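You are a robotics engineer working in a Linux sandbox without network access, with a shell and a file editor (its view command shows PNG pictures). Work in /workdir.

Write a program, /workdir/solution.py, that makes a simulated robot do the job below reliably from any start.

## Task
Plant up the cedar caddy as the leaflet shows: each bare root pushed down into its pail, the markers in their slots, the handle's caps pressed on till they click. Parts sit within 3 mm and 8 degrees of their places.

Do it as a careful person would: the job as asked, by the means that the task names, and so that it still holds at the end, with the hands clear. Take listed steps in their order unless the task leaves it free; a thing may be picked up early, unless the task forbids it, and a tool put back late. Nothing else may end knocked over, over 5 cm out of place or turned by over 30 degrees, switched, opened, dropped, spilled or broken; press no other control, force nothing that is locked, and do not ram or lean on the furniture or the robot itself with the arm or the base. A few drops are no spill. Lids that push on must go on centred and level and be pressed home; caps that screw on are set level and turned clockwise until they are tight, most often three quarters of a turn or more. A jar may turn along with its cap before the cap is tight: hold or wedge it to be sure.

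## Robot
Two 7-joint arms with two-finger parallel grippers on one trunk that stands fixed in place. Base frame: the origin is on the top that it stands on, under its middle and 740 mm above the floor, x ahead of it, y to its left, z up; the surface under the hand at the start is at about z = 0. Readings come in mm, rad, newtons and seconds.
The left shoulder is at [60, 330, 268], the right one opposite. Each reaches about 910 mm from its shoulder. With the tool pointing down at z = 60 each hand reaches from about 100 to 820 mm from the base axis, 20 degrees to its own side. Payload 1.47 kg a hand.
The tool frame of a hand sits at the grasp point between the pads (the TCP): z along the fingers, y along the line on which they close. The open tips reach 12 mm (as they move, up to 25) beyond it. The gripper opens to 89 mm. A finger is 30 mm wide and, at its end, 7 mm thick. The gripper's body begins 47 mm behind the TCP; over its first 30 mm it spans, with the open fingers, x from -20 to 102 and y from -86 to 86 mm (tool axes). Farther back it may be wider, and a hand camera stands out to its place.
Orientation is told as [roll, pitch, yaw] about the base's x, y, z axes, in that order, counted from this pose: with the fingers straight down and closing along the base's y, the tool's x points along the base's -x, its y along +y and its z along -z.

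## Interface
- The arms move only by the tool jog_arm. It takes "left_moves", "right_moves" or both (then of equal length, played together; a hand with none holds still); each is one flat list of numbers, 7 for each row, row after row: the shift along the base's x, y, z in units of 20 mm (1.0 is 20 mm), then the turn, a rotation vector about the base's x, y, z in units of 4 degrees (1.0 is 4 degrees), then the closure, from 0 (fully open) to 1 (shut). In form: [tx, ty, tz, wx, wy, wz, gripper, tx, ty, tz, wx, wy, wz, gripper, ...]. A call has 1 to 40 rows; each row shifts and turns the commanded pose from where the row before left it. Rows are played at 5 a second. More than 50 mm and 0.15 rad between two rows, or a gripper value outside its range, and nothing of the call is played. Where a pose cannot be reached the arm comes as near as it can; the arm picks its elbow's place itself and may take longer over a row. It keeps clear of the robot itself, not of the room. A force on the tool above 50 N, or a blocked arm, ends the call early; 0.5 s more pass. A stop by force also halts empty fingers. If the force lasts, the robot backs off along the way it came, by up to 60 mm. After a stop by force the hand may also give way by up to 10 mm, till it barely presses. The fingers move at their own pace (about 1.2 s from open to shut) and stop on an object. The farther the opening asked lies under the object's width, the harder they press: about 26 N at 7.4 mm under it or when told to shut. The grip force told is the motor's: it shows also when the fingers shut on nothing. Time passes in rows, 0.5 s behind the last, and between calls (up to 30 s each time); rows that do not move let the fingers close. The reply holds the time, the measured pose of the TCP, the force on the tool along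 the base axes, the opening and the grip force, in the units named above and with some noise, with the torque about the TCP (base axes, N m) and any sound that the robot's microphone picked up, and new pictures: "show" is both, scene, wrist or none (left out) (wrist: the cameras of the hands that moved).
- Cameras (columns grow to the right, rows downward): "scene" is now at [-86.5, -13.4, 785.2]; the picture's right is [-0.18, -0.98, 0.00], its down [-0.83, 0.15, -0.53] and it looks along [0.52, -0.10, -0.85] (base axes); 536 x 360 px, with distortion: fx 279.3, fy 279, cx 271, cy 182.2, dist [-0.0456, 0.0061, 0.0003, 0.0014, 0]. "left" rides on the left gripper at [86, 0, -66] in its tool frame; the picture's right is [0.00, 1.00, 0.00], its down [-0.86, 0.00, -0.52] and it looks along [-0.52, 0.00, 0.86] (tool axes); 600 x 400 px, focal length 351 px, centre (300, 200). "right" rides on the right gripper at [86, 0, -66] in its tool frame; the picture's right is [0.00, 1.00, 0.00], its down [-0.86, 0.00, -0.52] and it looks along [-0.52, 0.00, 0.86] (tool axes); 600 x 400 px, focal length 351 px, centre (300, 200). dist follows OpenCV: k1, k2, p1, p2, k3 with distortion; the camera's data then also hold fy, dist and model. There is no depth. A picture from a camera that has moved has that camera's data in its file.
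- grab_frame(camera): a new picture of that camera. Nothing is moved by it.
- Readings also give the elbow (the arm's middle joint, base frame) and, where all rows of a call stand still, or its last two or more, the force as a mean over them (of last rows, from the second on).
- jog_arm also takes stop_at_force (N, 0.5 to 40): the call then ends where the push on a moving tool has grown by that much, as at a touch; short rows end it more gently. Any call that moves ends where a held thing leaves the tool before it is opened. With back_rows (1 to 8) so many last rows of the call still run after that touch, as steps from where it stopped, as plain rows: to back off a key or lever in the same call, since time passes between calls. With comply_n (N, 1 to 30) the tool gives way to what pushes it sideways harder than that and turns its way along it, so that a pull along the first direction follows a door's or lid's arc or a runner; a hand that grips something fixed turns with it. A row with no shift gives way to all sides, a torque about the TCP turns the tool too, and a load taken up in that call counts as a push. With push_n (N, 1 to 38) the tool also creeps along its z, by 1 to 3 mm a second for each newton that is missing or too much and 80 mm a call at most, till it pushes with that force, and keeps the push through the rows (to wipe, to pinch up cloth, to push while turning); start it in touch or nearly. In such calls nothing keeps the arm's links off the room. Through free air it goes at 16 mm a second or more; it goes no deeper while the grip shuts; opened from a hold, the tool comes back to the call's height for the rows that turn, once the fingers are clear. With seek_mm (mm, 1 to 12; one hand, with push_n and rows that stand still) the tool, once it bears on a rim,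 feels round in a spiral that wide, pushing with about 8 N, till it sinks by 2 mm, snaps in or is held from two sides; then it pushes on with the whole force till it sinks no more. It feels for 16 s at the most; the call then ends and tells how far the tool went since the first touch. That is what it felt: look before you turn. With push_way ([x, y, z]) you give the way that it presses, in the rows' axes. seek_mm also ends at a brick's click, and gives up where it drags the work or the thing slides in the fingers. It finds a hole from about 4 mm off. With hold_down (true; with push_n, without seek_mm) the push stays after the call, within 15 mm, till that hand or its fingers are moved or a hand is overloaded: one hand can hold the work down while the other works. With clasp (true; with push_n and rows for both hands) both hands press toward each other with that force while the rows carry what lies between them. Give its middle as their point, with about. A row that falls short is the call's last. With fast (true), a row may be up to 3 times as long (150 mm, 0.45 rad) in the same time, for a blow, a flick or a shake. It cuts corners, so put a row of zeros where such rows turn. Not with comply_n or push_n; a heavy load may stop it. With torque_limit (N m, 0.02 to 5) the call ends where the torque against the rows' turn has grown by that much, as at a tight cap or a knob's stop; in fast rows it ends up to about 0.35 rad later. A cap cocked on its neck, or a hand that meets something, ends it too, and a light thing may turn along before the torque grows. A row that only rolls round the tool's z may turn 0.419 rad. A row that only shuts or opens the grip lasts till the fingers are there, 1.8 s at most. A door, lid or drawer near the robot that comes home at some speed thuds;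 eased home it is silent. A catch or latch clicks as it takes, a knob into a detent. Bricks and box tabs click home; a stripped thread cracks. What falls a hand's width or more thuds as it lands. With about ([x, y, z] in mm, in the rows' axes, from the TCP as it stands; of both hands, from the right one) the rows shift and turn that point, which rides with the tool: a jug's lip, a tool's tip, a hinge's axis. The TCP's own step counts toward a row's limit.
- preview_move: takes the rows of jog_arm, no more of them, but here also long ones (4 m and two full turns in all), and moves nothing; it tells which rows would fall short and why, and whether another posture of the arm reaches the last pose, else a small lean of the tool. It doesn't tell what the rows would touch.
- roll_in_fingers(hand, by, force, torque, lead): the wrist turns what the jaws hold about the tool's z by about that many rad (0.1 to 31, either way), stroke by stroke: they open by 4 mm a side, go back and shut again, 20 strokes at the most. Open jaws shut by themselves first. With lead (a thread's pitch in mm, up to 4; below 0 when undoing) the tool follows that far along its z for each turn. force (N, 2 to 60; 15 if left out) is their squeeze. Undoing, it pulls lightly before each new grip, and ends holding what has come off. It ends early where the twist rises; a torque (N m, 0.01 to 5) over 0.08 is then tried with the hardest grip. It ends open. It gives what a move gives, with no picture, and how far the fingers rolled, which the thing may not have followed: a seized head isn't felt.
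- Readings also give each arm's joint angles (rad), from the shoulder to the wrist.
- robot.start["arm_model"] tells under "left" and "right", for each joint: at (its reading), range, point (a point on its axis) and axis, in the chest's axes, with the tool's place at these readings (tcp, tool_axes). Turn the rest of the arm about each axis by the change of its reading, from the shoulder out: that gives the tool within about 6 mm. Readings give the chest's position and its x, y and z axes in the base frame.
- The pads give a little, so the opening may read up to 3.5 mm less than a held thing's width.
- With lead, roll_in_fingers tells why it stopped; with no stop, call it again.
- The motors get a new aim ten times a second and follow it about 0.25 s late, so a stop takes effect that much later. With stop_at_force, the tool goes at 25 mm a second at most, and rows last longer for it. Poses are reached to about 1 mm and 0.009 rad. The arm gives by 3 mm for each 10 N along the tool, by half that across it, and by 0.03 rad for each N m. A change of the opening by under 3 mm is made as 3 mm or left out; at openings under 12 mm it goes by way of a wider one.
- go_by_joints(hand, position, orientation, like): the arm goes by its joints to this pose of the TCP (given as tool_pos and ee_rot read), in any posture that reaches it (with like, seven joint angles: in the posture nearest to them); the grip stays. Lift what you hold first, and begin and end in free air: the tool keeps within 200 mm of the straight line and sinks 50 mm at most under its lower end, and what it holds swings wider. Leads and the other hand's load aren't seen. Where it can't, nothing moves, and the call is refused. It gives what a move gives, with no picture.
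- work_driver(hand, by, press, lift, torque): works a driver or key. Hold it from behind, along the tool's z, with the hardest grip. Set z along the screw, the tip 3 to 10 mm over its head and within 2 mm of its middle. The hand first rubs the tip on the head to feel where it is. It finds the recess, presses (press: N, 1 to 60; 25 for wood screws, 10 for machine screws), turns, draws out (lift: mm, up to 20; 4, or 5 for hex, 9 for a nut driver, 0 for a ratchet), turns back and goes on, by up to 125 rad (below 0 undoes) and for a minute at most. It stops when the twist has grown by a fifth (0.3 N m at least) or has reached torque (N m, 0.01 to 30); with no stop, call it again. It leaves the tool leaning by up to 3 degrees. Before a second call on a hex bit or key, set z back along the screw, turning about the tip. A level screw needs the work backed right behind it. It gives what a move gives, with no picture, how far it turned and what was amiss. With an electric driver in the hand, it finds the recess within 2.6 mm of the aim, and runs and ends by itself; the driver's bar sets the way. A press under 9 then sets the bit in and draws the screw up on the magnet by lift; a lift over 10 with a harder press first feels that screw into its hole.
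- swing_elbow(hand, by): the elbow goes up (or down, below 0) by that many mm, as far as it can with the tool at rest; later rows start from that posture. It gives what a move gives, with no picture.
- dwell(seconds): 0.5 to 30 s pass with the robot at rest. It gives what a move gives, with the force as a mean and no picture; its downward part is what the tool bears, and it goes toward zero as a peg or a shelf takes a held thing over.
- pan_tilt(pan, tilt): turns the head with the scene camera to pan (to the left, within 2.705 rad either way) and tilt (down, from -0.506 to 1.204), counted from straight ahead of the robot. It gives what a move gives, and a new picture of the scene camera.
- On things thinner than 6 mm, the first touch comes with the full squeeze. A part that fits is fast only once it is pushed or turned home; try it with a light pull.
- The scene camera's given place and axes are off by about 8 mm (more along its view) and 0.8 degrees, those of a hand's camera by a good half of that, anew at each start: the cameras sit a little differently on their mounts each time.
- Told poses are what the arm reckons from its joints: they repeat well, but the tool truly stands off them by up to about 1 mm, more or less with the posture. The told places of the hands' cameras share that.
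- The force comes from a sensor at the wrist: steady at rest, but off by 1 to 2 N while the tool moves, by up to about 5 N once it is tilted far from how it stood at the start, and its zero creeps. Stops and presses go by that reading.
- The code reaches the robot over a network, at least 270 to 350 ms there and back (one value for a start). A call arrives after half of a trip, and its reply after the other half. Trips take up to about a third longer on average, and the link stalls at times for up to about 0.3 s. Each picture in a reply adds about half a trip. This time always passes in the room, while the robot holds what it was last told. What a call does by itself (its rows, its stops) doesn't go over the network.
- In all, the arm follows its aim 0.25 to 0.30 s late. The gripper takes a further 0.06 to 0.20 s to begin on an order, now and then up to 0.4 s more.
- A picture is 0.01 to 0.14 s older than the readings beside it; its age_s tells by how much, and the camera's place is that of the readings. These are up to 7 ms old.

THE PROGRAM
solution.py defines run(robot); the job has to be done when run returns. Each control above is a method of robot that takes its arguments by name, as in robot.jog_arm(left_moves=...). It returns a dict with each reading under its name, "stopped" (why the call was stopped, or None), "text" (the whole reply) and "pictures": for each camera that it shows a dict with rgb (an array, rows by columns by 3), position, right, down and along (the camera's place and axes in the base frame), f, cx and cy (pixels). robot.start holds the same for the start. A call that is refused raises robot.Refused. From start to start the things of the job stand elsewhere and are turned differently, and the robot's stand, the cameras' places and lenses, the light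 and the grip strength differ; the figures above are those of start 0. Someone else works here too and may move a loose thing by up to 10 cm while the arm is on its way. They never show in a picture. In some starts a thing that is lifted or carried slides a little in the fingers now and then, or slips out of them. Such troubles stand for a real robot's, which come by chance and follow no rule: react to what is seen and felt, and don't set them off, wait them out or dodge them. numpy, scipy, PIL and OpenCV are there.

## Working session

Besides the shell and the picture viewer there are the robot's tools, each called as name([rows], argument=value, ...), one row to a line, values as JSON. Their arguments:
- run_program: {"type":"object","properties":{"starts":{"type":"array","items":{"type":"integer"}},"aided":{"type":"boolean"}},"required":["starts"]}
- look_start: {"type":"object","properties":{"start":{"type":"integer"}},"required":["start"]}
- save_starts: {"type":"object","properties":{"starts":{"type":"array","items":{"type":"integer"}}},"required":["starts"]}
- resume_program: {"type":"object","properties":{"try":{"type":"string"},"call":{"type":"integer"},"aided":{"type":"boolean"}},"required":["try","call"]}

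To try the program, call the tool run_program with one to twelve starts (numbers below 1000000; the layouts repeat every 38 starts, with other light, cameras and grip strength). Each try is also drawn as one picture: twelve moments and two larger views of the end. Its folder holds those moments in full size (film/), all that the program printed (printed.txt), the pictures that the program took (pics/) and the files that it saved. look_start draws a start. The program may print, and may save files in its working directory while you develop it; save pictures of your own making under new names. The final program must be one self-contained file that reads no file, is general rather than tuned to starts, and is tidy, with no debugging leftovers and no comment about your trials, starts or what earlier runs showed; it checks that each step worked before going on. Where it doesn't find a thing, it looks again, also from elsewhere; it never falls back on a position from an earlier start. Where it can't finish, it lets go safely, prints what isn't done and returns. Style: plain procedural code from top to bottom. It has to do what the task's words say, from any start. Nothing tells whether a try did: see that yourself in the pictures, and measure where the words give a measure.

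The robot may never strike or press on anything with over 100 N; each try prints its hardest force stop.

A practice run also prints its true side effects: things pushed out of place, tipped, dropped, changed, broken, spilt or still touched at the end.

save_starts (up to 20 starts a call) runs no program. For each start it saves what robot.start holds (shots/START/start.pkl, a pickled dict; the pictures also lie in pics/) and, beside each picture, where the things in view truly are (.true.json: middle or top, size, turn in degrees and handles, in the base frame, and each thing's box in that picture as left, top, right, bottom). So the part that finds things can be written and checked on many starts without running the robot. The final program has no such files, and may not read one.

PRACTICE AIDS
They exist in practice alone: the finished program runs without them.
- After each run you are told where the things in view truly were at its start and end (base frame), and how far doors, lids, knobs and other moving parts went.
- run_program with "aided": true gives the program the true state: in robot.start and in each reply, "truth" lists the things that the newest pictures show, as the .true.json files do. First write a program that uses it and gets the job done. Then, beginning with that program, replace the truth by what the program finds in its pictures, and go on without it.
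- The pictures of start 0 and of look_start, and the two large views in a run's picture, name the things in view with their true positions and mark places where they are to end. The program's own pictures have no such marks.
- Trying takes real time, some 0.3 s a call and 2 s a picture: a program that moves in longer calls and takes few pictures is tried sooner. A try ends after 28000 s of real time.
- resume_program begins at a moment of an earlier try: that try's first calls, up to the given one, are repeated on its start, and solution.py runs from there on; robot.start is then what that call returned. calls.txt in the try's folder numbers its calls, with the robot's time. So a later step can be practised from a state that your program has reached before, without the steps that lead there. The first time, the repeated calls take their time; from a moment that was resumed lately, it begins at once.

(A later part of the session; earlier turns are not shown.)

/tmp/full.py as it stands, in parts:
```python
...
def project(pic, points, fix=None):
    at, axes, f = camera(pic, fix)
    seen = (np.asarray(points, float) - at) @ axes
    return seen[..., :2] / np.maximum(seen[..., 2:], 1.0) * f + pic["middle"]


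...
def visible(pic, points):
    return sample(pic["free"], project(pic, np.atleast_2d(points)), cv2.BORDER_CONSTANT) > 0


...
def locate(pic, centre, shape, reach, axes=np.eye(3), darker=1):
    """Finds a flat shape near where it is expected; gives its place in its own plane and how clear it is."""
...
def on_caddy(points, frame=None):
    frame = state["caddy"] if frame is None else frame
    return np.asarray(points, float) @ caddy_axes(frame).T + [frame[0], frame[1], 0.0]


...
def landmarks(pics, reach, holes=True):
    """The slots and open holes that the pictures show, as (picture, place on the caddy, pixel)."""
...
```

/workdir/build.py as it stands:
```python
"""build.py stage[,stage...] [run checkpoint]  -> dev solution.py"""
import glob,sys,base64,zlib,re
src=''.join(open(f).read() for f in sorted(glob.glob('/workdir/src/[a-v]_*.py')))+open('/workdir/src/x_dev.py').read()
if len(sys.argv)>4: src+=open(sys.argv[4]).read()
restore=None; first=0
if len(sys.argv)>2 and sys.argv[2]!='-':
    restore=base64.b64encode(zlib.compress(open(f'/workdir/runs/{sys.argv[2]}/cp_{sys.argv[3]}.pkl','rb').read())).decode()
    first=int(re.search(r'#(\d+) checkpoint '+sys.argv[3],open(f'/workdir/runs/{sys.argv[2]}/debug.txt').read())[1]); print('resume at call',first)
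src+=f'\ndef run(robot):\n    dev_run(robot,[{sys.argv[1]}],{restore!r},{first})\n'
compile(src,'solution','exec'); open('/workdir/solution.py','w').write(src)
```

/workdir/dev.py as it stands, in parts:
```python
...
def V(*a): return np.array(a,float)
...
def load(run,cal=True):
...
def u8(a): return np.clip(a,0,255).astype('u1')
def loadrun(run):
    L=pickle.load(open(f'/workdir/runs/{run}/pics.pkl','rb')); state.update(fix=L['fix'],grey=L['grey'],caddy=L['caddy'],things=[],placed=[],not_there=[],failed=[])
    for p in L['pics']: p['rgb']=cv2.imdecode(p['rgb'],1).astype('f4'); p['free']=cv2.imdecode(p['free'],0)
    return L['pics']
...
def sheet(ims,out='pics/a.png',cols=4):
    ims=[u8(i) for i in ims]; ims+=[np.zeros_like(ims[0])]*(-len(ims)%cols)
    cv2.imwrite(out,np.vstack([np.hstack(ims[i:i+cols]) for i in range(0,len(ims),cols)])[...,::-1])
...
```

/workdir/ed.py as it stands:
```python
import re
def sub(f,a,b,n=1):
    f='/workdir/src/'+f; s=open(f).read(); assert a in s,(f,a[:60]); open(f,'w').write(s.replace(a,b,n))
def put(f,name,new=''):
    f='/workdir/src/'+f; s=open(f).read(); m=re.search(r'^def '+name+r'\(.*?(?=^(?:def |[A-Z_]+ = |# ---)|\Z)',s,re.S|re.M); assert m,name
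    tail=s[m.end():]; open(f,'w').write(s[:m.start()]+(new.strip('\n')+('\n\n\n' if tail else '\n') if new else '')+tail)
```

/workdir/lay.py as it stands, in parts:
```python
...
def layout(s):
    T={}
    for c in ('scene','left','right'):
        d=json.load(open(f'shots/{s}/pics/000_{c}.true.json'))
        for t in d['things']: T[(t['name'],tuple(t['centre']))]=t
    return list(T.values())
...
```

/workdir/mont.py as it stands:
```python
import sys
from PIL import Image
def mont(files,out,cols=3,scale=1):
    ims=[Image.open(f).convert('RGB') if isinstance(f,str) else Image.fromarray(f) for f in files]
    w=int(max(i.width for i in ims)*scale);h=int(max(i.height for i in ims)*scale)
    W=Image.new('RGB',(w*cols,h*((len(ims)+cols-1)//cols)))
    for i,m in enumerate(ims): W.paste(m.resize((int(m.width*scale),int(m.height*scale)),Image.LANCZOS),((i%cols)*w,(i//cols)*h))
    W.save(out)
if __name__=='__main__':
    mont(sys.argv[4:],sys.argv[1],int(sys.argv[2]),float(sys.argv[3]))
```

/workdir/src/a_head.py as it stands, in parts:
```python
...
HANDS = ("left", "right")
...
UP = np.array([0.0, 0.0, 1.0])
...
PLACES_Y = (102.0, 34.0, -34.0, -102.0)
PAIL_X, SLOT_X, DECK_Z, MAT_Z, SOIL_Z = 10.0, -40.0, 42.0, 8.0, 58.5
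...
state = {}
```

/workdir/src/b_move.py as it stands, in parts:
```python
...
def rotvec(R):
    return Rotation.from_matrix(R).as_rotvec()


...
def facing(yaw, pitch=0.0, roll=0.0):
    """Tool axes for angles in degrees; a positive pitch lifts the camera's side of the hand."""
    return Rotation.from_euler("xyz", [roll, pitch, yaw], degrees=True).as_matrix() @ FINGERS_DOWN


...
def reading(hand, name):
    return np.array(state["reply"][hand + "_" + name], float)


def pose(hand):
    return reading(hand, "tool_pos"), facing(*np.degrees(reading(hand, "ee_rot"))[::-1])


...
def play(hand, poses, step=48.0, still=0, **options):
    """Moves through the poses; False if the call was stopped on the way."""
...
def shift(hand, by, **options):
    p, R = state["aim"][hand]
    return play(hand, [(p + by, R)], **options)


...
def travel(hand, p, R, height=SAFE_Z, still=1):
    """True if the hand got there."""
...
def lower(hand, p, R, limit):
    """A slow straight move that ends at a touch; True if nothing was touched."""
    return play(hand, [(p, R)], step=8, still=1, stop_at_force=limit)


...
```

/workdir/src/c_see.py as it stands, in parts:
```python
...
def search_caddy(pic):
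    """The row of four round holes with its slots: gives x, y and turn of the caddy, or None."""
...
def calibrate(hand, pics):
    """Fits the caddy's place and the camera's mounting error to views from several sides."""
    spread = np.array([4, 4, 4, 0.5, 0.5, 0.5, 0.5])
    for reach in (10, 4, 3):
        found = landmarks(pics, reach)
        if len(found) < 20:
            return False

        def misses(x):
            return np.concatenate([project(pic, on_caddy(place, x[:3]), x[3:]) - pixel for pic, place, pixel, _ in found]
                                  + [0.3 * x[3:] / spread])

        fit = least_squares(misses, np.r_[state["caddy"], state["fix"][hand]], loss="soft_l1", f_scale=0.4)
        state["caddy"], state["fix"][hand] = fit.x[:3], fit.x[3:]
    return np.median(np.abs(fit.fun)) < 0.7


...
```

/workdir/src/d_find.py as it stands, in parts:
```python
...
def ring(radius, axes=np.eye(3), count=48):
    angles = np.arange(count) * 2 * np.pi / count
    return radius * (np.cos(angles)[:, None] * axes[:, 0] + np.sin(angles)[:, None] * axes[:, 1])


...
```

```bash
cd /workdir && grep -n "" runs/044_start11/debug.txt | tail -n 32 | cut -c1-200; cat > t_x.py <<'E'
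from dev import *
P=loadrun('044_start5'); print(state['caddy'],state['fix'])
ims=[]
for p in P:
    im=u8(p['rgb']).copy()
    for y in PLACES_Y:
        for q in project(p,on_caddy((PAIL_X,y,DECK_Z))+ring(24.5)): cv2.circle(im,tuple(int(v) for v in q),1,(255,0,0),-1)
    ims.append(cv2.resize(im,(450,300)))
sheet(ims,cols=4)
for r in (10,4,3): print(r,[(len(landmarks([p],r))) for p in P])
E
python t_x.py
```

```text
149:#810 checkpoint fit_handle
150:#818 t1440 r cap cap [ 123.4 -154.1  12.5] [-0. -0. 1.] 0.97 (9.01 7.98 0 22 40) | F [-0.4 -0.5 0.1] gap 0.0 22.0  
151:#821 t1448 r there 1.00 [ 0.2 -1.9 -2.6] | F [-0.2 -0.3 0.3] gap 40.0 0.0  
152:#831 t1465 r cap cap [ 123.2 -154.  12.3] [0. 0. 1.] 0.97 (8.76 8.10 0 22 40) | F [-0.3 -0.2 0.1] gap 0.0 22.7  
153:#834 t1473 r there 0.99 [ 0.6 -1.5 -1.4] | F [-0.2 -0.2 0.4] gap 40.0 0.0  
154:#844 t1490 r cap cap [ 123.3 -153.9  12.4] [ 0. -0. 1.] 0.97 (8.87 8.04 0 22 40) | F [-0.3 -0.4 -0.2] gap 0.0 22.4  
155:#847 t1498 r there 1.00 [ 0.5 -1.6 -1.6] | F [-0.1 -0.3 0.2] gap 40.0 0.0  
156:#857 t1514 r cap cap [ 123.8 -153.9  13.1] [-0. 0. 1.] 0.96 (9.61 7.68 0 22 40) | F [-0.1 -0.4 0. ] gap 0.0 22.8  
157:#860 t1523 r there 1.00 [-0.3 -2. -3. ] | F [-0.2 -0.2 0.2] gap 40.0 0.0  
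158:#870 t1539 r cap cap [ 123.6 -153.8  12.7] [0. 0. 1.] 0.97 (9.20 7.86 0 22 40) | F [-0.2 -0.2 -0.1] gap 0.0 22.4  
159:#873 t1548 r there 1.00 [ 0.1 -1.8 -2.1] | F [-0.1 -0.4 0.6] gap 40.0 0.0  
160:#883 t1564 r cap cap [ 123.5 -154.  12.6] [0. 0. 1.] 0.97 (9.12 7.91 0 22 40) | F [-0.5 -0.4 0.2] gap 0.0 23.2  
161:#886 t1572 r there 1.01 [ 0. -1.9 -2.6] | F [-0.3 -0.4 0.5] gap 40.0 0.0  
162:#896 t1589 r cap cap [ 123.3 -154.  12.6] [0. 0. 1.] 0.97 (9.08 7.93 0 22 40) | F [-0.3 -0.4 0.1] gap 0.0 22.6  
163:#899 t1597 r there 1.01 [ 0.3 -1.8 -2.3] | F [-0.5 0.  0.7] gap 40.0 0.1  
164:#909 t1614 r cap cap [ 123.6 -153.9  12.7] [0. 0. 1.] 0.97 (9.20 7.87 0 22 40) | F [-0.3 -0.5 -0.1] gap 0.0 22.6  
165:#912 t1622 r there 1.00 [-0. -1.8 -2.4] | F [ 0.1 -0.1 0.6] gap 40.0 0.0  
166:#922 t1639 r cap cap [ 123.4 -153.9  12.4] [0. 0. 1.] 0.97 (8.85 8.04 0 22 40) | F [-0.4 -0.5 0.1] gap 0.0 23.0  
167:#925 t1647 r there 0.99 [ 0.3 -1.7 -1.9] | F [ 0. -0.5 0.4] gap 40.0 0.0  
168:#935 t1664 r cap cap [ 123.6 -154.1  12.7] [ 0. -0. 1.] 0.97 (9.18 7.89 0 22 40) | F [-0.4 -0.2 0. ] gap 0.0 22.6  
169:#938 t1673 r there 0.98 [ 0.2 -1.3 -2. ] | F [-0.4 -0.2 0.2] gap 40.0 0.1  
170:#948 t1690 r cap cap [ 123.6 -154.  13.1] [ 0. -0. 1.] 0.97 (9.55 7.71 0 22 40) | F [-0.7 -0.6 0.2] gap 0.0 22.9  
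171:#951 t1699 r there 1.00 [ 0.7 -2. -2.7] | F [-0.2 -0.1 0.1] gap 40.0 0.0  
172:#963 t1720 r  side views 45 -40 40 | F [-0.5 -0.1 0.1] gap 22.1 27.9  
173:#963 t1720 r peg [ 0.96 -0.79 0.61] 0.85 6.46 | F [-0.5 -0.1 0.1] gap 22.1 27.9  
174:#965 t1724 r  touch 2.78 | F [-0.6 -0.3 1. ] gap 22.1 28.0  stopped in row 4 (right hand): the force on the to
175:#970 t1732 r cap on 2.48 [0.2 0.9 2.5] snapsnapsnapsnap | F [-0.5 -0.1 8.5] gap 22.1 28.1  
176:#988 t1761 r pressed 0.09 8.90 11.00 snapsnapsnapsnapsnap | F [-1.1 -0.1 9. ] gap 0.0 21.6 snap 
177:#993 t1768 r cap height [-0.46 -0.25 -0.21] 0.93 ((wooden cap (375.00 -140.00 159.00) 0) (wooden cap (95.00 -12.00 11.00) 0)) | F [-0.2 0.2 0.4] gap 0.0 21.5  
178:#1000 t1779 r cap cap [ 96.4 -13.1 11.5] [ 0. -0. 1.] 0.92 (8.01 5.00 0 22 40) | F [-0.1 0.1 0.2] gap 0.0 22.0  
179:#1003 t1787 r there 1.00 [ 0.87 -0.57 -0.27] | F [-0.3 -0.2 0.1] gap 40.0 0.1  
180:GIVEUP the caps could not both be pressed on
[368.79 -89.97   0.  ] {'left': array([0., 0., 0., 0., 0., 0., 0.]), 'right': array([0., 0., 0., 0., 0., 0., 0.])}
10 [5, 4, 2, 2, 4, 0, 2, 4]
4 [4, 4, 0, 0, 1, 0, 1, 2]
3 [4, 3, 0, 0, 1, 0, 0, 0]
```

View /workdir/pics/a.png

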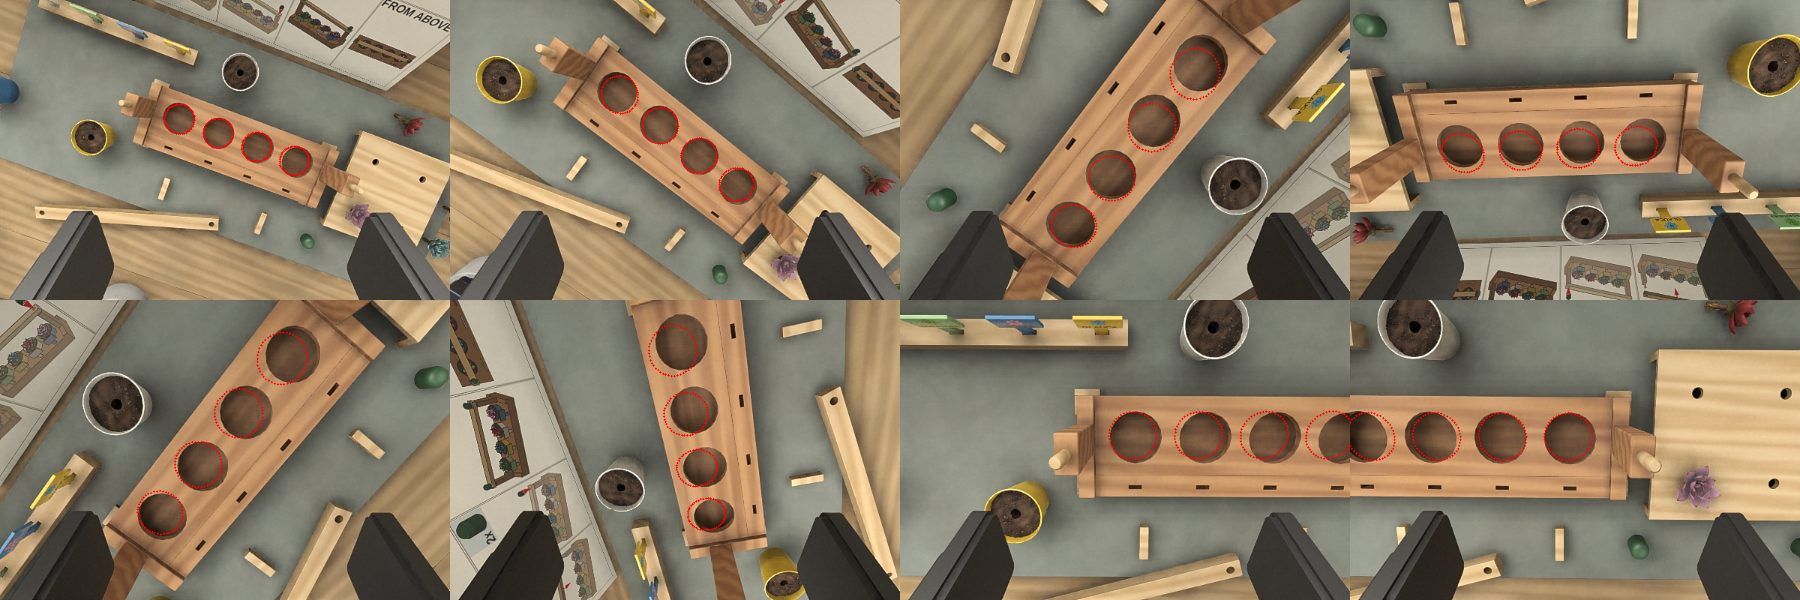

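```bash
cd /workdir && cat lay.py; python - <<'E'
from lay import *
import collections
L=layout(5)
for t in (L if isinstance(L,list) else L.values()): print(t)
E
cat runs/044_start5/printed.txt | head; ls runs/044_start5
```

```text
import json,numpy as np
def layout(s):
    T={}
    for c in ('scene','left','right'):
        d=json.load(open(f'shots/{s}/pics/000_{c}.true.json'))
        for t in d['things']: T[(t['name'],tuple(t['centre']))]=t
    return list(T.values())
if __name__=='__main__':
    for s in range(38):
        L=layout(s); O=[t for t in L if t['name']=='cedar caddy']
        mk=[t for t in L if t['name']=='yellow marker']
        O=np.array(O[0]['centre'][:2]) if O else np.array(mk[0]['centre'][:2])-[110,135]
        f=lambda t:f"{t['name'].replace('small ','').replace('bare-root ','').replace('wooden ','').replace('handle ','')[:3]}({int(t['centre'][0])},{int(t['centre'][1])},{int(t['centre'][2])})"+(f"T{t['tilt']}" if t['tilt'] else '')
        ly=[t for t in L if 'rosette' in t['name'] and t['tilt']>5]
        print(s,O.astype(int),'ly:',*[f(t) for t in ly],'|',*[f(t)+f"y{int(t['yaw'])}" for t in L if 'bar' in t['name'].split()],*[f(t) for t in L if 'cap' in t['name'].split()])
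{'name': 'small green pail', 'centre': [543.0, 297.0, 30.0], 'size': [55.0, 55.0, 50.0], 'yaw': 63.0, 'tilt': 17, 'foot_top_z': [-5.0, 65.0]}
{'name': 'green marker', 'centre': [475.0, 185.0, 40.0], 'size': [40.0, 3.0, 64.0], 'yaw': -90.0, 'tilt': 0, 'foot_top_z': [8.0, 72.0]}
{'name': 'small yellow pail', 'centre': [300.0, 130.0, 33.0], 'size': [55.0, 55.0, 50.0], 'yaw': -90.0, 'tilt': 0, 'foot_top_z': [8.0, 58.0]}
{'name': 'yellow marker', 'centre': [475.0, 45.0, 40.0], 'size': [40.0, 3.0, 64.0], 'yaw': -90.0, 'tilt': 0, 'foot_top_z': [8.0, 72.0], 'box': [481, 189, 530, 213]}
{'name': 'small white pail', 'centre': [474.0, -55.0, 33.0], 'size': [55.0, 55.0, 50.0], 'yaw': -69.0, 'tilt': 0, 'foot_top_z': [8.0, 58.0], 'box': [382, 165, 437, 224]}
{'name': 'white marker', 'centre': [475.0, 255.0, 40.0], 'size': [40.0, 3.0, 64.0], 'yaw': -90.0, 'tilt': 0, 'foot_top_z': [8.0, 72.0]}
{'name': 'small blue pail', 'centre': [316.0, 307.0, 33.0], 'size': [55.0, 55.0, 50.0], 'yaw': -82.0, 'tilt': 0, 'foot_top_z': [8.0, 58.0]}
{'name': 'blue marker', 'centre': [475.0, 115.0, 40.0], 'size': [40.0, 3.0, 64.0], 'yaw': -90.0, 'tilt': 0, 'foot_top_z': [8.0, 72.0], 'box': [546, 189, 598, 214]}
{'name': 'handle bar', 'centre': [179.0, 45.0, 13.0], 'size': [324.0, 22.0, 14.0], 'yaw': 107.0, 'tilt': 6, 'foot_top_z': [0.0, 26.0]}
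{'name': 'bare-root pale rosette', 'centre': [387.0, -477.0, 31.0], 'size': [38.0, 43.0, 45.0], 'yaw': -111.0, 'tilt': 0, 'foot_top_z': [8.0, 53.0], 'box': [0, 105, 16, 142]}
{'name': 'bare-root blue rosette', 'centre': [321.0, -468.0, 31.0], 'size': [41.0, 39.0, 45.0], 'yaw': 11.0, 'tilt': 0, 'foot_top_z': [8.0, 53.0]}
{'name': 'bare-root red rosette', 'centre': [502.0, -347.0, 17.0], 'size': [43.0, 35.0, 46.0], 'yaw': -38.0, 'tilt': 69, 'foot_top_z': [-18.0, 51.0], 'box': [135, 187, 176, 218]}
{'name': 'bare-root pink rosette', 'centre': [331.0, -316.0, 38.0], 'size': [40.0, 42.0, 45.0], 'yaw': -90.0, 'tilt': 0, 'foot_top_z': [16.0, 61.0], 'box': [109, 31, 158, 84]}
{'name': 'wooden cap', 'centre': [248.0, -270.0, 19.0], 'size': [22.0, 22.0, 22.0], 'yaw': 22.0, 'tilt': 0, 'foot_top_z': [8.0, 31.0]}
{'name': 'wooden cap', 'centre': [246.0, -462.0, 19.0], 'size': [22.0, 22.0, 22.0], 'yaw': 35.0, 'tilt': 0, 'foot_top_z': [8.0, 31.0]}
{'name': 'cedar caddy', 'centre': [365.0, -90.0, 84.0], 'size': [316.0, 100.0, 151.0], 'yaw': -90.0, 'tilt': 0, 'foot_top_z': [8.0, 159.0], 'box': [195, 33, 600, 161]}
GIVEUP the caddy's holes and slots could not be measured
done [] 17 calls 8 pics 43 s
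calls.txt
debug.txt
film
film.png
pics
pics.pkl
printed.txt
solution.py
```

```bash
cd /workdir && cat shots/5/pics/000_right.json; echo; cat shots/9/pics/000_right.json; echo; python - <<'E'
import json,glob
for s in range(38):
    for c in ('left','right'):
        d=json.load(open(f'shots/{s}/pics/000_{c}.json'))
        print(s,c,{k:v for k,v in d.items() if k in('f','fx','fy','cx','cy','dist','model','width','height')},end=' ')
    print()
E
```

```text
{"position": [266.4, -168.9, 389.7], "right": [0.0005, 1.0, 0.0005], "down": [0.8575, -0.0007, 0.5144], "along": [0.5145, 0.0002, -0.8575], "f": 351.4, "cx": 300.0, "cy": 200.0, "age_s": 0.041}
{"position": [253.8, -192.1, 428.2], "right": [-0.0018, 1.0, -0.0009], "down": [0.8559, 0.0021, 0.5171], "along": [0.5171, 0.0001, -0.8559], "f": 351.4, "cx": 300.0, "cy": 200.0, "age_s": 0.044}
0 left {'f': 351.4, 'cx': 300.0, 'cy': 200.0} 0 right {'f': 351.4, 'cx': 300.0, 'cy': 200.0} 
1 left {'f': 351.4, 'cx': 300.0, 'cy': 200.0} 1 right {'f': 351.4, 'cx': 300.0, 'cy': 200.0} 
2 left {'f': 351.4, 'cx': 300.0, 'cy': 200.0} 2 right {'f': 351.4, 'cx': 300.0, 'cy': 200.0} 
3 left {'f': 351.4, 'cx': 300.0, 'cy': 200.0} 3 right {'f': 351.4, 'cx': 300.0, 'cy': 200.0} 
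4 left {'f': 351.4, 'cx': 300.0, 'cy': 200.0} 4 right {'f': 351.4, 'cx': 300.0, 'cy': 200.0} 
5 left {'f': 351.4, 'cx': 300.0, 'cy': 200.0} 5 right {'f': 351.4, 'cx': 300.0, 'cy': 200.0} 
6 left {'f': 351.4, 'cx': 300.0, 'cy': 200.0} 6 right {'f': 351.4, 'cx': 300.0, 'cy': 200.0} 
7 left {'f': 351.4, 'cx': 300.0, 'cy': 200.0} 7 right {'f': 351.4, 'cx': 300.0, 'cy': 200.0} 
8 left {'f': 351.4, 'cx': 300.0, 'cy': 200.0} 8 right {'f': 351.4, 'cx': 300.0, 'cy': 200.0} 
9 left {'f': 351.4, 'cx': 300.0, 'cy': 200.0} 9 right {'f': 351.4, 'cx': 300.0, 'cy': 200.0} 
10 left {'f': 351.4, 'cx': 300.0, 'cy': 200.0} 10 right {'f': 351.4, 'cx': 300.0, 'cy': 200.0} 
11 left {'f': 351.4, 'cx': 300.0, 'cy': 200.0} 11 right {'f': 351.4, 'cx': 300.0, 'cy': 200.0} 
12 left {'f': 351.4, 'cx': 300.0, 'cy': 200.0} 12 right {'f': 351.4, 'cx': 300.0, 'cy': 200.0} 
13 left {'f': 351.4, 'cx': 300.0, 'cy': 200.0} 13 right {'f': 351.4, 'cx': 300.0, 'cy': 200.0} 
14 left {'f': 351.4, 'cx': 300.0, 'cy': 200.0} 14 right {'f': 351.4, 'cx': 300.0, 'cy': 200.0} 
15 left {'f': 351.4, 'cx': 300.0, 'cy': 200.0} 15 right {'f': 351.4, 'cx': 300.0, 'cy': 200.0} 
16 left {'f': 351.4, 'cx': 300.0, 'cy': 200.0} 16 right {'f': 351.4, 'cx': 300.0, 'cy': 200.0} 
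17 left {'f': 351.4, 'cx': 300.0, 'cy': 200.0} 17 right {'f': 351.4, 'cx': 300.0, 'cy': 200.0} 
18 left {'f': 351.4, 'cx': 300.0, 'cy': 200.0} 18 right {'f': 351.4, 'cx': 300.0, 'cy': 200.0} 
19 left {'f': 351.4, 'cx': 300.0, 'cy': 200.0} 19 right {'f': 351.4, 'cx': 300.0, 'cy': 200.0} 
20 left {'f': 351.4, 'cx': 300.0, 'cy': 200.0} 20 right {'f': 351.4, 'cx': 300.0, 'cy': 200.0} 
21 left {'f': 351.4, 'cx': 300.0, 'cy': 200.0} 21 right {'f': 351.4, 'cx': 300.0, 'cy': 200.0} 
22 left {'f': 351.4, 'cx': 300.0, 'cy': 200.0} 22 right {'f': 351.4, 'cx': 300.0, 'cy': 200.0} 
23 left {'f': 351.4, 'cx': 300.0, 'cy': 200.0} 23 right {'f': 351.4, 'cx': 300.0, 'cy': 200.0} 
24 left {'f': 351.4, 'cx': 300.0, 'cy': 200.0} 24 right {'f': 351.4, 'cx': 300.0, 'cy': 200.0} 
25 left {'f': 351.4, 'cx': 300.0, 'cy': 200.0} 25 right {'f': 351.4, 'cx': 300.0, 'cy': 200.0} 
26 left {'f': 351.4, 'cx': 300.0, 'cy': 200.0} 26 right {'f': 351.4, 'cx': 300.0, 'cy': 200.0} 
27 left {'f': 351.4, 'cx': 300.0, 'cy': 200.0} 27 right {'f': 351.4, 'cx': 300.0, 'cy': 200.0} 
28 left {'f': 351.4, 'cx': 300.0, 'cy': 200.0} 28 right {'f': 351.4, 'cx': 300.0, 'cy': 200.0} 
29 left {'f': 351.4, 'cx': 300.0, 'cy': 200.0} 29 right {'f': 351.4, 'cx': 300.0, 'cy': 200.0} 
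30 left {'f': 351.4, 'cx': 300.0, 'cy': 200.0} 30 right {'f': 351.4, 'cx': 300.0, 'cy': 200.0} 
31 left {'f': 351.4, 'cx': 300.0, 'cy': 200.0} 31 right {'f': 351.4, 'cx': 300.0, 'cy': 200.0} 
32 left {'f': 351.4, 'cx': 300.0, 'cy': 200.0} 32 right {'f': 351.4, 'cx': 300.0, 'cy': 200.0} 
33 left {'f': 351.4, 'cx': 300.0, 'cy': 200.0} 33 right {'f': 351.4, 'cx': 300.0, 'cy': 200.0} 
34 left {'f': 351.4, 'cx': 300.0, 'cy': 200.0} 34 right {'f': 351.4, 'cx': 300.0, 'cy': 200.0} 
35 left {'f': 351.4, 'cx': 300.0, 'cy': 200.0} 35 right {'f': 351.4, 'cx': 300.0, 'cy': 200.0} 
36 left {'f': 351.4, 'cx': 300.0, 'cy': 200.0} 36 right {'f': 351.4, 'cx': 300.0, 'cy': 200.0} 
37 left {'f': 351.4, 'cx': 300.0, 'cy': 200.0} 37 right {'f': 351.4, 'cx': 300.0, 'cy': 200.0} 
```

```bash
cd /workdir && cat > t_x.py <<'E'
from dev import *
P=loadrun('044_start5'); state['caddy']=V(365,-90,0)
for p in P:
    print(p['at'],p['poses']['right'][0])
    for y in PLACES_Y:
        c=on_caddy((SLOT_X,y,DECK_Z))
        if visible(p,c).all():
            q,s=locate(p,c,(2.0,6.0),20); print('   slot',y,(q-c)[:2],round(s,2),end='')
            c=on_caddy((PAIL_X,y,DECK_Z)); q,s=max((locate(p,c,(r,),20) for r in (24.5,25.5,26.5)),key=lambda a:a[1]); print('   hole',(q-c)[:2],round(s,2))
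E
python t_x.py
```

```text
[400.6 -58.6 480.9] [352.9 -76.7 384.3]
   slot 102.0 [2.91 3.14] 0.84   hole [4.63 2.58] 0.82
   slot 34.0 [2.5  0.71] 0.86   hole [4.31 0.4 ] 0.83
   slot -34.0 [ 2.09 -1.71] 0.85   hole [ 3.87 -1.92] 0.8
   slot -102.0 [ 1.64 -4.18] 0.84   hole [ 3.31 -4.52] 0.78
[412.3 -55.9 402.6] [367.8 -90.7 308.4]
   slot 102.0 [2.16 6.07] 0.85   hole [4.46 5.59] 0.85
   slot 34.0 [1.78 2.86] 0.86   hole [4.05 2.53] 0.85
   slot -34.0 [ 1.35 -0.01] 0.87   hole [ 3.63 -0.45] 0.82
   slot -102.0 [ 0.93 -3.03] 0.86   hole [ 3.2  -3.39] 0.79
[345.1 -57.  313.2] [ 378.3 -101.1  218.9]
   slot 102.0 [-2.24 11.53] 0.84   hole [ 1.04 11.29] 0.85
   slot 34.0 [-2.66  7.16] 0.86   hole [0.48 6.88] 0.89
   slot -34.0 [-3.08  3.31] 0.87   hole [-0.02  2.85] 0.88
   slot -102.0 [-3.46 -0.76] 0.0   hole [-0.62 -0.82] 0.86
[268.5 -56.8 331.7] [341.5 -60.2 251.2]
   slot 102.0 [-6.19  8.09] 0.86   hole [-3.66  7.64] 0.86
   slot 34.0 [-6.61  4.46] 0.89   hole [-4.22  4.19] 0.86
   slot -34.0 [-7.08  1.  ] 0.88   hole [-4.71  0.81] 0.85
   slot -102.0 [-7.5  -2.25] 0.87   hole [-5.24 -2.25] 0.82
[ 393.9 -121.3  312.8] [359.2 -78.2 218.9]
   slot 102.0 [-2.98  2.96] 0.85   hole [0.32 0.12] 0.62
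   slot 34.0 [-3.53 -0.84] 0.85   hole [-0.58 -1.31] 0.89
   slot -34.0 [-4.18 -4.68] 0.84   hole [-1.02 -5.3 ] 0.88
   slot -102.0 [-4.77 -8.75] 0.85   hole [-1.69 -9.68] 0.84
[ 376.3 -194.7  332. ] [ 391.8 -123.9  251.3]
   slot 102.0 [-7.7   4.13] 0.86   hole [-4.99  3.58] 0.85
   slot 34.0 [-8.16  0.88] 0.86   hole [-5.43  0.36] 0.87
   slot -34.0 [-8.58 -2.55] 0.87   hole [-5.8  -2.97] 0.88
   slot -102.0 [-9.05 -6.17] 0.87   hole [-6.23 -6.42] 0.88
[409.5  21.5 313. ] [353.4  20.3 219. ]
   slot 102.0 [-0.75 -2.03] 0.82   hole [ 2.33 -2.52] 0.88
   slot 34.0 [-1.21 -6.42] 0.81   hole [ 1.76 -6.71] 0.85
   slot -34.0 [ -1.75 -10.45] 0.0   hole [  1.28 -10.85] 0.84
   slot -102.0 [ -2.27 -14.59] 0.82   hole [  1.51 -12.59] 0.0
[ 409.9 -199.   312.3] [ 354.  -199.8  218.3]
   slot 102.0 [ 0.81 10.56] 0.81   hole [4.38 7.86] 0.0
   slot 34.0 [0.35 6.95] 0.0   hole [3.32 6.6 ] 0.88
   slot -34.0 [-0.18  3.05] 0.83   hole [2.81 2.65] 0.87
   slot -102.0 [-0.76 -0.99] 0.84   hole [ 2.34 -1.36] 0.87
```

View /workdir/runs/044_start5/film.png

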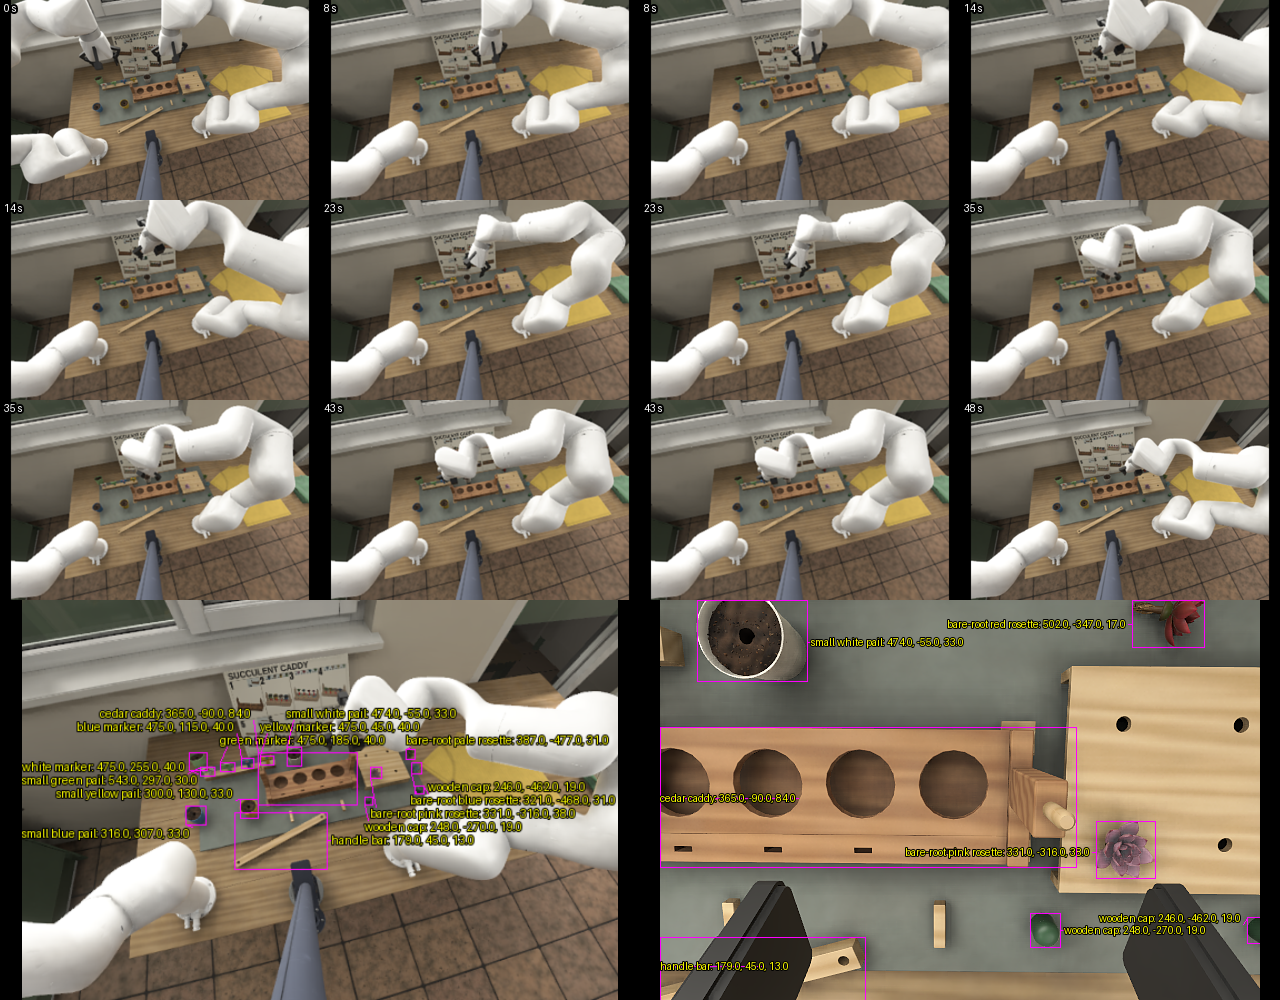

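```bash
cd /workdir && python - <<'E'
from ed import *
sub('c_see.py','spread = np.array([4, 4, 4, 0.5, 0.5, 0.5, 0.5])\n    for reach in (10, 4, 3):\n        found = landmarks(pics, reach)\n        if len(found) < 20:',
 'spread = np.array([5, 5, 9, 0.5, 0.5, 0.5, 0.5])\n    for reach, least in ((24, 10), (9, 15), (4, 20), (3, 20)):\n        found = landmarks(pics, reach)\n        if len(found) < least:')
E
cat > t_x.py <<'E'
from dev import *
from multiprocessing import Pool
def f(run):
    P=loadrun(run); old=dict(state['fix']); state['fix']={h:np.zeros(7) for h in HANDS}; out=[]
    state['caddy']=search_caddy(P[0]); 
    for h in ('right','left'):
        Q=[p for p in P[1:] if p['hand']==h][:7]
        if not Q: continue
        t=time.time(); ok=calibrate(h,Q); out.append(f"{run} {h[0]} {ok} {state['caddy']} {state['fix'][h]} d{np.abs(state['fix'][h]-old[h]).max():.1f} n{len(landmarks(Q,3))} {time.time()-t:.1f}s")
    return out
for o in Pool(8).map(f,[os.path.basename(d) for d in sorted(glob.glob('runs/04[34]_*'))]): print('\n'.join(o))
E
nproc; python t_x.py
```

```text
2
Still running in the background as job /tmp/bash_jobs.1000/b7cfb9a65aaf (pid 8626).
```

```bash
kill -- -$(cat /tmp/bash_jobs.1000/b7cfb9a65aaf/pid); cd /workdir && sed -i 's/^for o in Pool(8).map(f,\(.*\)): print/for o in map(f,\1): print/' t_x.py && timeout 500 python t_x.py
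```

```text
043_start24 r True [365.04 -90.17   0.  ] [ 0.03 -0.01 -0.08 -0.49  0.35 -0.09  0.14] d0.0 n56 1.5s
043_start24 l True [365.18 -90.18   0.  ] [ 2.56  0.44 -6.81  0.61 -0.26 -0.29  0.17] d0.1 n58 1.6s
043_start3 r True [364.16 -91.25  -0.  ] [ 3.11  2.36  8.21  0.29  0.07 -0.36 -0.01] d0.2 n55 1.5s
043_start3 l True [364.37 -90.59   0.  ] [ -3.15   1.78 -15.22   0.28  -0.28  -0.08   0.33] d0.2 n62 1.8s
043_start35 r True [364.62 -89.58   0.  ] [ 0.6   0.55  7.55 -0.41 -0.11  0.43 -0.38] d0.2 n55 1.5s
043_start35 l True [365.04 -89.69   0.  ] [-3.46  3.35  5.09  0.24 -0.02 -0.44  0.38] d0.1 n62 1.6s
043_start8 r True [ 366.02 -189.38    0.  ] [-5.09  1.67  1.06  0.09  0.14 -0.06 -0.1 ] d0.0 n57 1.6s
043_start8 l True [ 365.45 -189.47    0.  ] [-0.62  3.48  2.8   0.27 -0.76  0.17 -0.31] d0.1 n59 1.7s
044_start1 r True [364.63 -89.86   0.  ] [-0.15 -4.51  2.27 -0.06 -0.17 -0.21 -0.01] d0.1 n55 1.5s
044_start1 l True [364.57 -89.96   0.  ] [ 0.29  2.94 -7.56  0.26  0.08  0.4  -0.34] d0.2 n61 1.7s
044_start11 r True [365.7    8.92  -0.  ] [ 3.28  0.11  4.7   0.21 -0.65 -0.11 -0.28] d0.2 n55 1.6s
044_start11 l True [365.98  10.12   0.  ] [-1.12 -5.44 -5.04 -0.32  0.24 -0.29  0.18] d0.2 n55 1.6s
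044_start12 r True [365.02 -89.13  -0.  ] [-2.91  0.72 -1.01  0.17  0.19  0.08  0.26] d0.1 n55 1.5s
044_start12 l True [364.9  -89.41  -0.  ] [ -0.48   1.51 -12.44   0.31  -0.06   0.18  -0.08] d0.1 n62 1.8s
044_start13 r True [ 364.98 -189.35   -0.  ] [ 4.14  1.75  8.22 -0.17  0.35  0.57 -0.17] d0.2 n56 1.7s
044_start13 l True [ 364.71 -189.93    0.  ] [-3.02 -0.68  2.42  0.21  0.09  0.39 -0.06] d0.1 n57 1.8s
044_start14 r True [ 364.77 -189.34   -0.  ] [  2.13   1.96 -13.89  -0.09  -0.04   0.28   0.  ] d0.1 n62 1.7s
044_start14 l True [ 364.53 -189.12    0.  ] [-0.43 -2.59 -4.49  0.54  0.36  0.03 -0.15] d0.1 n60 1.8s
044_start20 r True [ 364.46 -189.51    0.  ] [-0.58  3.05  1.29  0.09 -0.24  0.36 -0.29] d0.0 n57 1.6s
044_start20 l True [ 365.02 -189.61    0.  ] [ 1.15  3.74 -8.58 -0.3   0.2  -0.02 -0.16] d0.2 n63 1.9s
044_start29 r True [365.95 -86.91   0.  ] [ 0.61  3.37 -4.3  -0.67 -0.02 -0.4   0.2 ] d0.2 n56 1.7s
044_start29 l True [365.11 -89.69   0.  ] [-0.57  1.29 -2.38 -0.49  0.33 -0.24  0.38] d0.1 n59 1.9s
044_start35 r True [364.67 -89.6    0.  ] [ 0.56  0.53  7.47 -0.42 -0.11  0.43 -0.35] d0.2 n55 1.7s
044_start35 l True [365.05 -89.79   0.  ] [-3.81  3.03  5.76  0.18  0.04 -0.42  0.18] d0.1 n62 1.8s
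044_start4 r True [ 365.2 -190.    -0. ] [-2.94 -0.5  -3.95  0.23 -0.01  0.3   0.32] d0.1 n57 1.6s
044_start4 l True [ 365.04 -189.64   -0.  ] [ 2.22 -0.31  3.45 -0.3   0.68 -0.46 -0.27] d0.1 n58 1.8s
044_start5 r True [364.14 -89.04  -0.  ] [-2.37  0.79 15.54 -0.38 -0.06 -0.4   0.2 ] d15.5 n53 1.7s
044_start6 r True [ 365.09 -141.16    0.  ] [ 1.1  -1.92  4.14 -0.04  0.46  0.42  0.12] d0.1 n57 1.7s
044_start6 l True [ 365.26 -140.06   -0.  ] [-0.32  2.34  7.85 -0.19  0.12 -0.28  0.04] d0.2 n58 1.8s
044_start9 r True [364.39 -88.5    0.  ] [-2.12 -5.6   2.21  0.37  0.05 -0.39 -0.07] d0.1 n56 1.7s
044_start9 l True [364.82 -89.42  -0.  ] [-2.52  3.31 -8.64 -0.41 -0.07 -0.49 -0.13] d0.1 n62 1.9s
```

```bash
cd /workdir; grep -rhi "short\|as near" runs/*/printed.txt runs/*/debug.txt | cut -c1-420 | sort | uniq | awk 'NR%3==1' | head -12; python - <<'E'
import pickle
s=pickle.load(open('/workdir/shots/5/start.pkl','rb')); print(s.keys()); print(s['arm_model']['left'])
E
```

```text
SHORT left ('close', 'handle bar', [134.0, 11.0, 13.0]) [  3.96  28.87 215.65] 65.0 None
SHORT left ('close', 'handle bar', [208.0, -227.0, 19.0]) [ 221.61 -278.23  215.65] 42.0 None
SHORT left ('close', 'wooden cap', [181.0, -497.0, 11.0]) [  52.06 -468.67  215.65] 287.6 None
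SHORT left ('close', 'wooden cap', [260.0, -553.0, 19.0]) [ 132.44 -533.6   215.65] 308.0 None
SHORT left ('close', 'wooden cap', [275.0, -240.0, 19.0]) [ 145.99 -238.33  215.65] 54.5 None
SHORT left ('close', 'wooden cap', [92.0, -245.0, 11.0]) [ -33.88 -205.24  215.65] 190.0 None
{'stopped': None, 'text': 'left hand would fall short: row 1 (row 1: joint 2, 4 at its end (1 is at the shoulder); short by 95.0 mm and 0.0 rad; another posture of the arm reaches the last pose)', 'left hand would fall short': 'row 1 (row 1: joint 2, 4 at its end (1 is at the shoulder); short by 95.0 mm and 0.0 rad; another posture of the arm reaches the last pose)', 'truth': [{'name': 'small green pail', 'centre': [
dict_keys(['stopped', 'text', 'time', 'left_tool_pos', 'left_ee_rot', 'left_ft_force', 'left_ft_torque', 'left_finger_gap', 'left_finger_force', 'left_joint angles', 'left_elbow', 'right_tool_pos', 'right_ee_rot', 'right_ft_force', 'right_ft_torque', 'right_finger_gap', 'right_finger_force', 'right_joint angles', 'right_elbow', 'chest position', 'chest axes', 'head pan, tilt', 'pictures', 'arm_model'])
{'at': [1.06675, -0.41364, -0.39165, 2.06979, -0.15516, 1.45875, -2.41885], 'range': [[-3.05433, 3.05433], [-2.02458, 2.05949], [-3.05433, 3.05433], [-0.05236, 3.15905], [-3.05433, 3.05433], [-1.65806, 3.10669], [-3.05433, 3.05433]], 'point': [[60.0, 330.0, 0.0], [60.0, 330.0, 0.0], [3.1, 433.1, 268.3], [42.1, 403.9, 287.8], [311.7, 182.1, 325.6], [311.7, 182.1, 325.6], [368.7, 131.8, 228.5]], 'axis': [[0.0, 0.0, -1.0], [0.8757, 0.4829, 0.0], [0.1941, -0.352, -0.9156], [0.6406, 0.7524, -0.1535], [-0.7453, 0.6573, 0.112], [0.6615, 0.75, 0.0], [0.0001, -0.0001, 1.0]], 'slides': [False, False, False, False, False, False, False], 'tcp': [368.7, 131.9, 78.7], 'tool_axes': [[-1.0, 0.0001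, 0.0001], [0.0001, 1.0, 0.0001], [-0.0001, 0.0001, -1.0]]}
```

```bash
cd /workdir && cat > x2.py <<'E'
def ex():
    r=state['robot']; p,R=pose('right'); print(p,reading('right','ee_rot'),reading('right','joint angles'))
    print(r.preview_move(right_moves=[0,0,-2.25,0,0,0,state['closure']['right']])['text'][:300])
    print(lower('right',p-45*UP,R,4)); print({k:v for k,v in state['reply'].items() if k not in('truth','text','pictures')}.keys()); print(state['reply']['text'][:900])
    shift('right',200*UP)
    print(travel('right',V(400,0,300),facing(180)))
    print(play('right',[(V(400,400,300),facing(180))]),pose('right')[0]); print(state['reply']['text'][:500])
    print(r.preview_move(right_moves=[0,-5,0,0,0,0,state['closure']['right']])['text'][:300])
    print(r.preview_move(right_moves=[0,0,0,0,0,0,state['closure']['right']])['text'][:300])
    state['aim']['right']=pose('right')
    print(play('right',[(V(400,0,300),facing(180))]),pose('right')[0],reading('right','ee_rot')); print(state['reply']['text'][:500])
    for i in range(3):
        play('right',[(V(400,-300+300*(i%2),300),facing(180+40*(i%2)))]); print(pose('right')[0]-state['aim']['right'][0],np.linalg.norm(rotvec(pose('right')[1]@state['aim']['right'][1].T)))
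E
python build.py ex 044_start11 fit_handle x2.py
```

```text
resume at call 810
```

resume_program(try="runs/044_start11", call=821)

```text
start 11: the program ran to its end; ended at 1470 s after 11 calls; force stops 0; side effects: none; picture: runs/045_start11/film.png
truly, at the start (base frame, mm): small green pail middle [407.0, 336.0, 33.0], turned -26.0 degrees; green marker middle [475.0, 285.0, 40.0], turned -90.0 degrees; small yellow pail middle [322.0, 211.0, 33.0], turned 2.0 degrees; yellow marker middle [475.0, 145.0, 40.0], turned -90.0 degrees; small white pail middle [390.0, 230.0, 33.0], turned -90.0 degrees; white marker middle [475.0, 355.0, 40.0], turned -90.0 degrees; small blue pail middle [319.0, 330.0, 33.0], turned 75.0 degrees; blue marker middle [475.0, 215.0, 40.0], turned -90.0 degrees; handle bar middle [250.0, 10.0, 25.0], turned -90.0 degrees; bare-root pale rosette middle [418.0, -214.0, 38.0], turned -90.0 degrees; bare-root blue rosette middle [435.0, -358.0, 31.0], turned -86.0 degrees; bare-root red rosette middle [418.0, -302.0, 39.0], turned -90.0 degrees; bare-root pink rosette middle [351.0, -383.0, 31.0], turned 30.0 degrees; wooden cap middle [123.0, -154.0, 11.0], turned -153.0 degrees; wooden cap middle [95.0, -12.0, 11.0], turned -162.0 degrees; cedar caddy middle [365.0, 10.0, 84.0], turned -90.0 degrees
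truly, at the end (base frame, mm): small green pail middle [376.0, 111.0, 41.0], turned 54.0 degrees; green marker middle [325.0, 112.0, 48.0], turned -90.0 degrees; small yellow pail middle [375.0, 44.0, 41.0], turned 22.0 degrees; yellow marker middle [325.0, 44.0, 48.0], turned -90.0 degrees; small white pail middle [376.0, -24.0, 41.0], turned 170.0 degrees; white marker middle [326.0, -25.0, 48.0], turned -90.0 degrees; small blue pail middle [376.0, -92.0, 41.0], turned -2.0 degrees; blue marker middle [325.0, -93.0, 48.0], turned -90.0 degrees; handle bar middle [375.0, 9.0, 140.0], turned -90.0 degrees; bare-root pale rosette middle [376.0, 109.0, 62.0], turned -2.0 degrees; bare-root blue rosette middle [373.0, 42.0, 62.0], turned 58.0 degrees; bare-root red rosette middle [379.0, -25.0, 62.0], turned 29.0 degrees; bare-root pink rosette middle [375.0, -93.0, 62.0], turned 177.0 degrees; wooden cap middle [123.0, -154.0, 11.0], turned -153.0 degrees; wooden cap middle [95.0, -12.0, 11.0], turned -162.0 degrees; cedar caddy middle [365.0, 10.0, 84.0], turned -90.0 degrees
es', 'left_elbow', 'right_tool_pos', 'right_ee_rot', 'right_ft_force', 'right_ft_torque', 'right_finger_gap', 'right_finger_force', 'right_joint angles', 'right_elbow', 'right hand out of reach, approached as far as the arm can', "right joints allow a turn about the tool's z of", 'chest position', 'chest axes', 'head pan, tilt'])
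time: 1449.8
left_tool_pos: [229.0, 600.0, 331.7]
left_ee_rot: [0.005, 0.003, -2.131]
left_ft_force: [-0.5, -0.2, 0.4]
left_ft_torque: [0.01, -0.08, 0.0]
left_finger_gap: 40.0
left_finger_force: 0.0
left_joint angles: [0.169, -0.888, -0.742, 2.206, -0.552, 1.651, 0.602]
left_elbow: [-133.9, 399.0, 483.0]
right_tool_pos: [124.2, -154.6, 87.9]
right_ee_rot: [-0.004, 0.0, -1.831]
right_ft_force: [-0.3, -0.5, 0.4]
right_ft_torque: [0.07, -0.06, 0.0]
right_finger_gap: 40.0
right_finger_force: 0.0
right_joint angles: [0.965, -0.988, 0.396, 3.163, 0.405, 0.97, -0.358]
right_elbow: [-81.0, -498.0, 470.0]
right hand out of reach, approached as far as the arm can: row 1 (row 1: the arm would meet the robot's body; short by 7.0 mm and 0.0 rad)
right joints allow a turn about the tool's z of: [0.0, -2.793]
chest position: [0.1, 0.2, 268.0]
chest axes: [[1.0, 0.0, 0.0], [0.0, 1.0, 0.0], [0.0, 0.0, 1.
True
True [398.2 238.6 299.2]
time: 1457.5
left_tool_pos: [229.0, 600.0, 331.6]
left_ee_rot: [0.005, 0.003, -2.131]
left_ft_force: [-0.8, -0.3, 0.7]
left_ft_torque: [0.04, -0.13, 0.0]
left_finger_gap: 40.0
left_finger_force: 0.0
left_joint angles: [0.168, -0.888, -0.742, 2.206, -0.552, 1.651, 0.602]
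left_elbow: [-133.9, 399.0, 483.0]
right_tool_pos: [398.2, 238.6, 299.2]
right_ee_rot: [0.002, 0.0, -3.14]
right_ft_force: [0.0, -0.1, 0.4]
right_ft_torque: [0.01, -0.02, 0.0]
right_finger_gap: 40.0
right_finger_force: 0.0
right_
every row is in reach
every row is in reach
True [400.7   1.5 300.6] [-0.  -0.  -3.1]
time: 1461.1
left_tool_pos: [229.0, 599.9, 331.6]
left_ee_rot: [0.007, 0.003, -2.131]
left_ft_force: [-0.8, -0.4, 0.6]
left_ft_torque: [0.05, -0.13, 0.0]
left_finger_gap: 40.0
left_finger_force: 0.1
left_joint angles: [0.168, -0.888, -0.742, 2.206, -0.552, 1.649, 0.602]
left_elbow: [-133.9, 399.0, 483.0]
right_tool_pos: [400.7, 1.5, 300.6]
right_ee_rot: [-0.004, -0.002, -3.141]
right_ft_force: [0.1, -0.6, 0.2]
right_ft_torque: [0.07, -0.01, 0.0]
right_finger_gap: 40.0
right_finger_force: 0.0
rig
[ 0.5 -0.1  1. ] 0.007291104935601709
[ 1.1 -1.4  0.6] 0.006446720640013398
[ 1.1 -0.1  1. ] 0.0020410612540043937
done ['ex'] 821 calls 0 pics 16 s
```

```bash
cd /workdir && head -c 900 runs/045_start11/printed.txt; echo; cat runs/045_start11/calls.txt | tail -12
```

```text
[ 124.1 -154.8   89.2] [-0.   0.  -1.8] [ 1.  -1.   0.4  3.2  0.4  1.  -0.4]
right hand would fall short: row 1 (row 1: the arm would meet the robot's body; short by 44.0 mm and 0.0 rad; another posture of the arm reaches the last pose)
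True
dict_keys(['stopped', 'time', 'left_tool_pos', 'left_ee_rot', 'left_ft_force', 'left_ft_torque', 'left_finger_gap', 'left_finger_force', 'left_joint angles', 'left_elbow', 'right_tool_pos', 'right_ee_rot', 'right_ft_force', 'right_ft_torque', 'right_finger_gap', 'right_finger_force', 'right_joint angles', 'right_elbow', 'right hand out of reach, approached as far as the arm can', "right joints allow a turn about the tool's z of", 'chest position', 'chest axes', 'head pan, tilt'])
time: 1449.8
left_tool_pos: [229.0, 600.0, 331.7]
left_ee_rot: [0.005, 0.003, -2.131]
left_ft_force: [-0.5, -0.2, 0.4]
left_ft_torque: [0.01, -0.08, 0.0]
left_finger_gap: 40
821 1448.2 s grab_frame
822 1448.7 s preview_move
823 1449.8 s jog_arm
824 1451.6 s jog_arm
825 1455.1 s jog_arm
826 1457.5 s jog_arm
827 1457.8 s preview_move
828 1458.1 s preview_move
829 1461.1 s jog_arm
830 1463.3 s jog_arm
831 1466.4 s jog_arm
832 1469.5 s jog_arm
```

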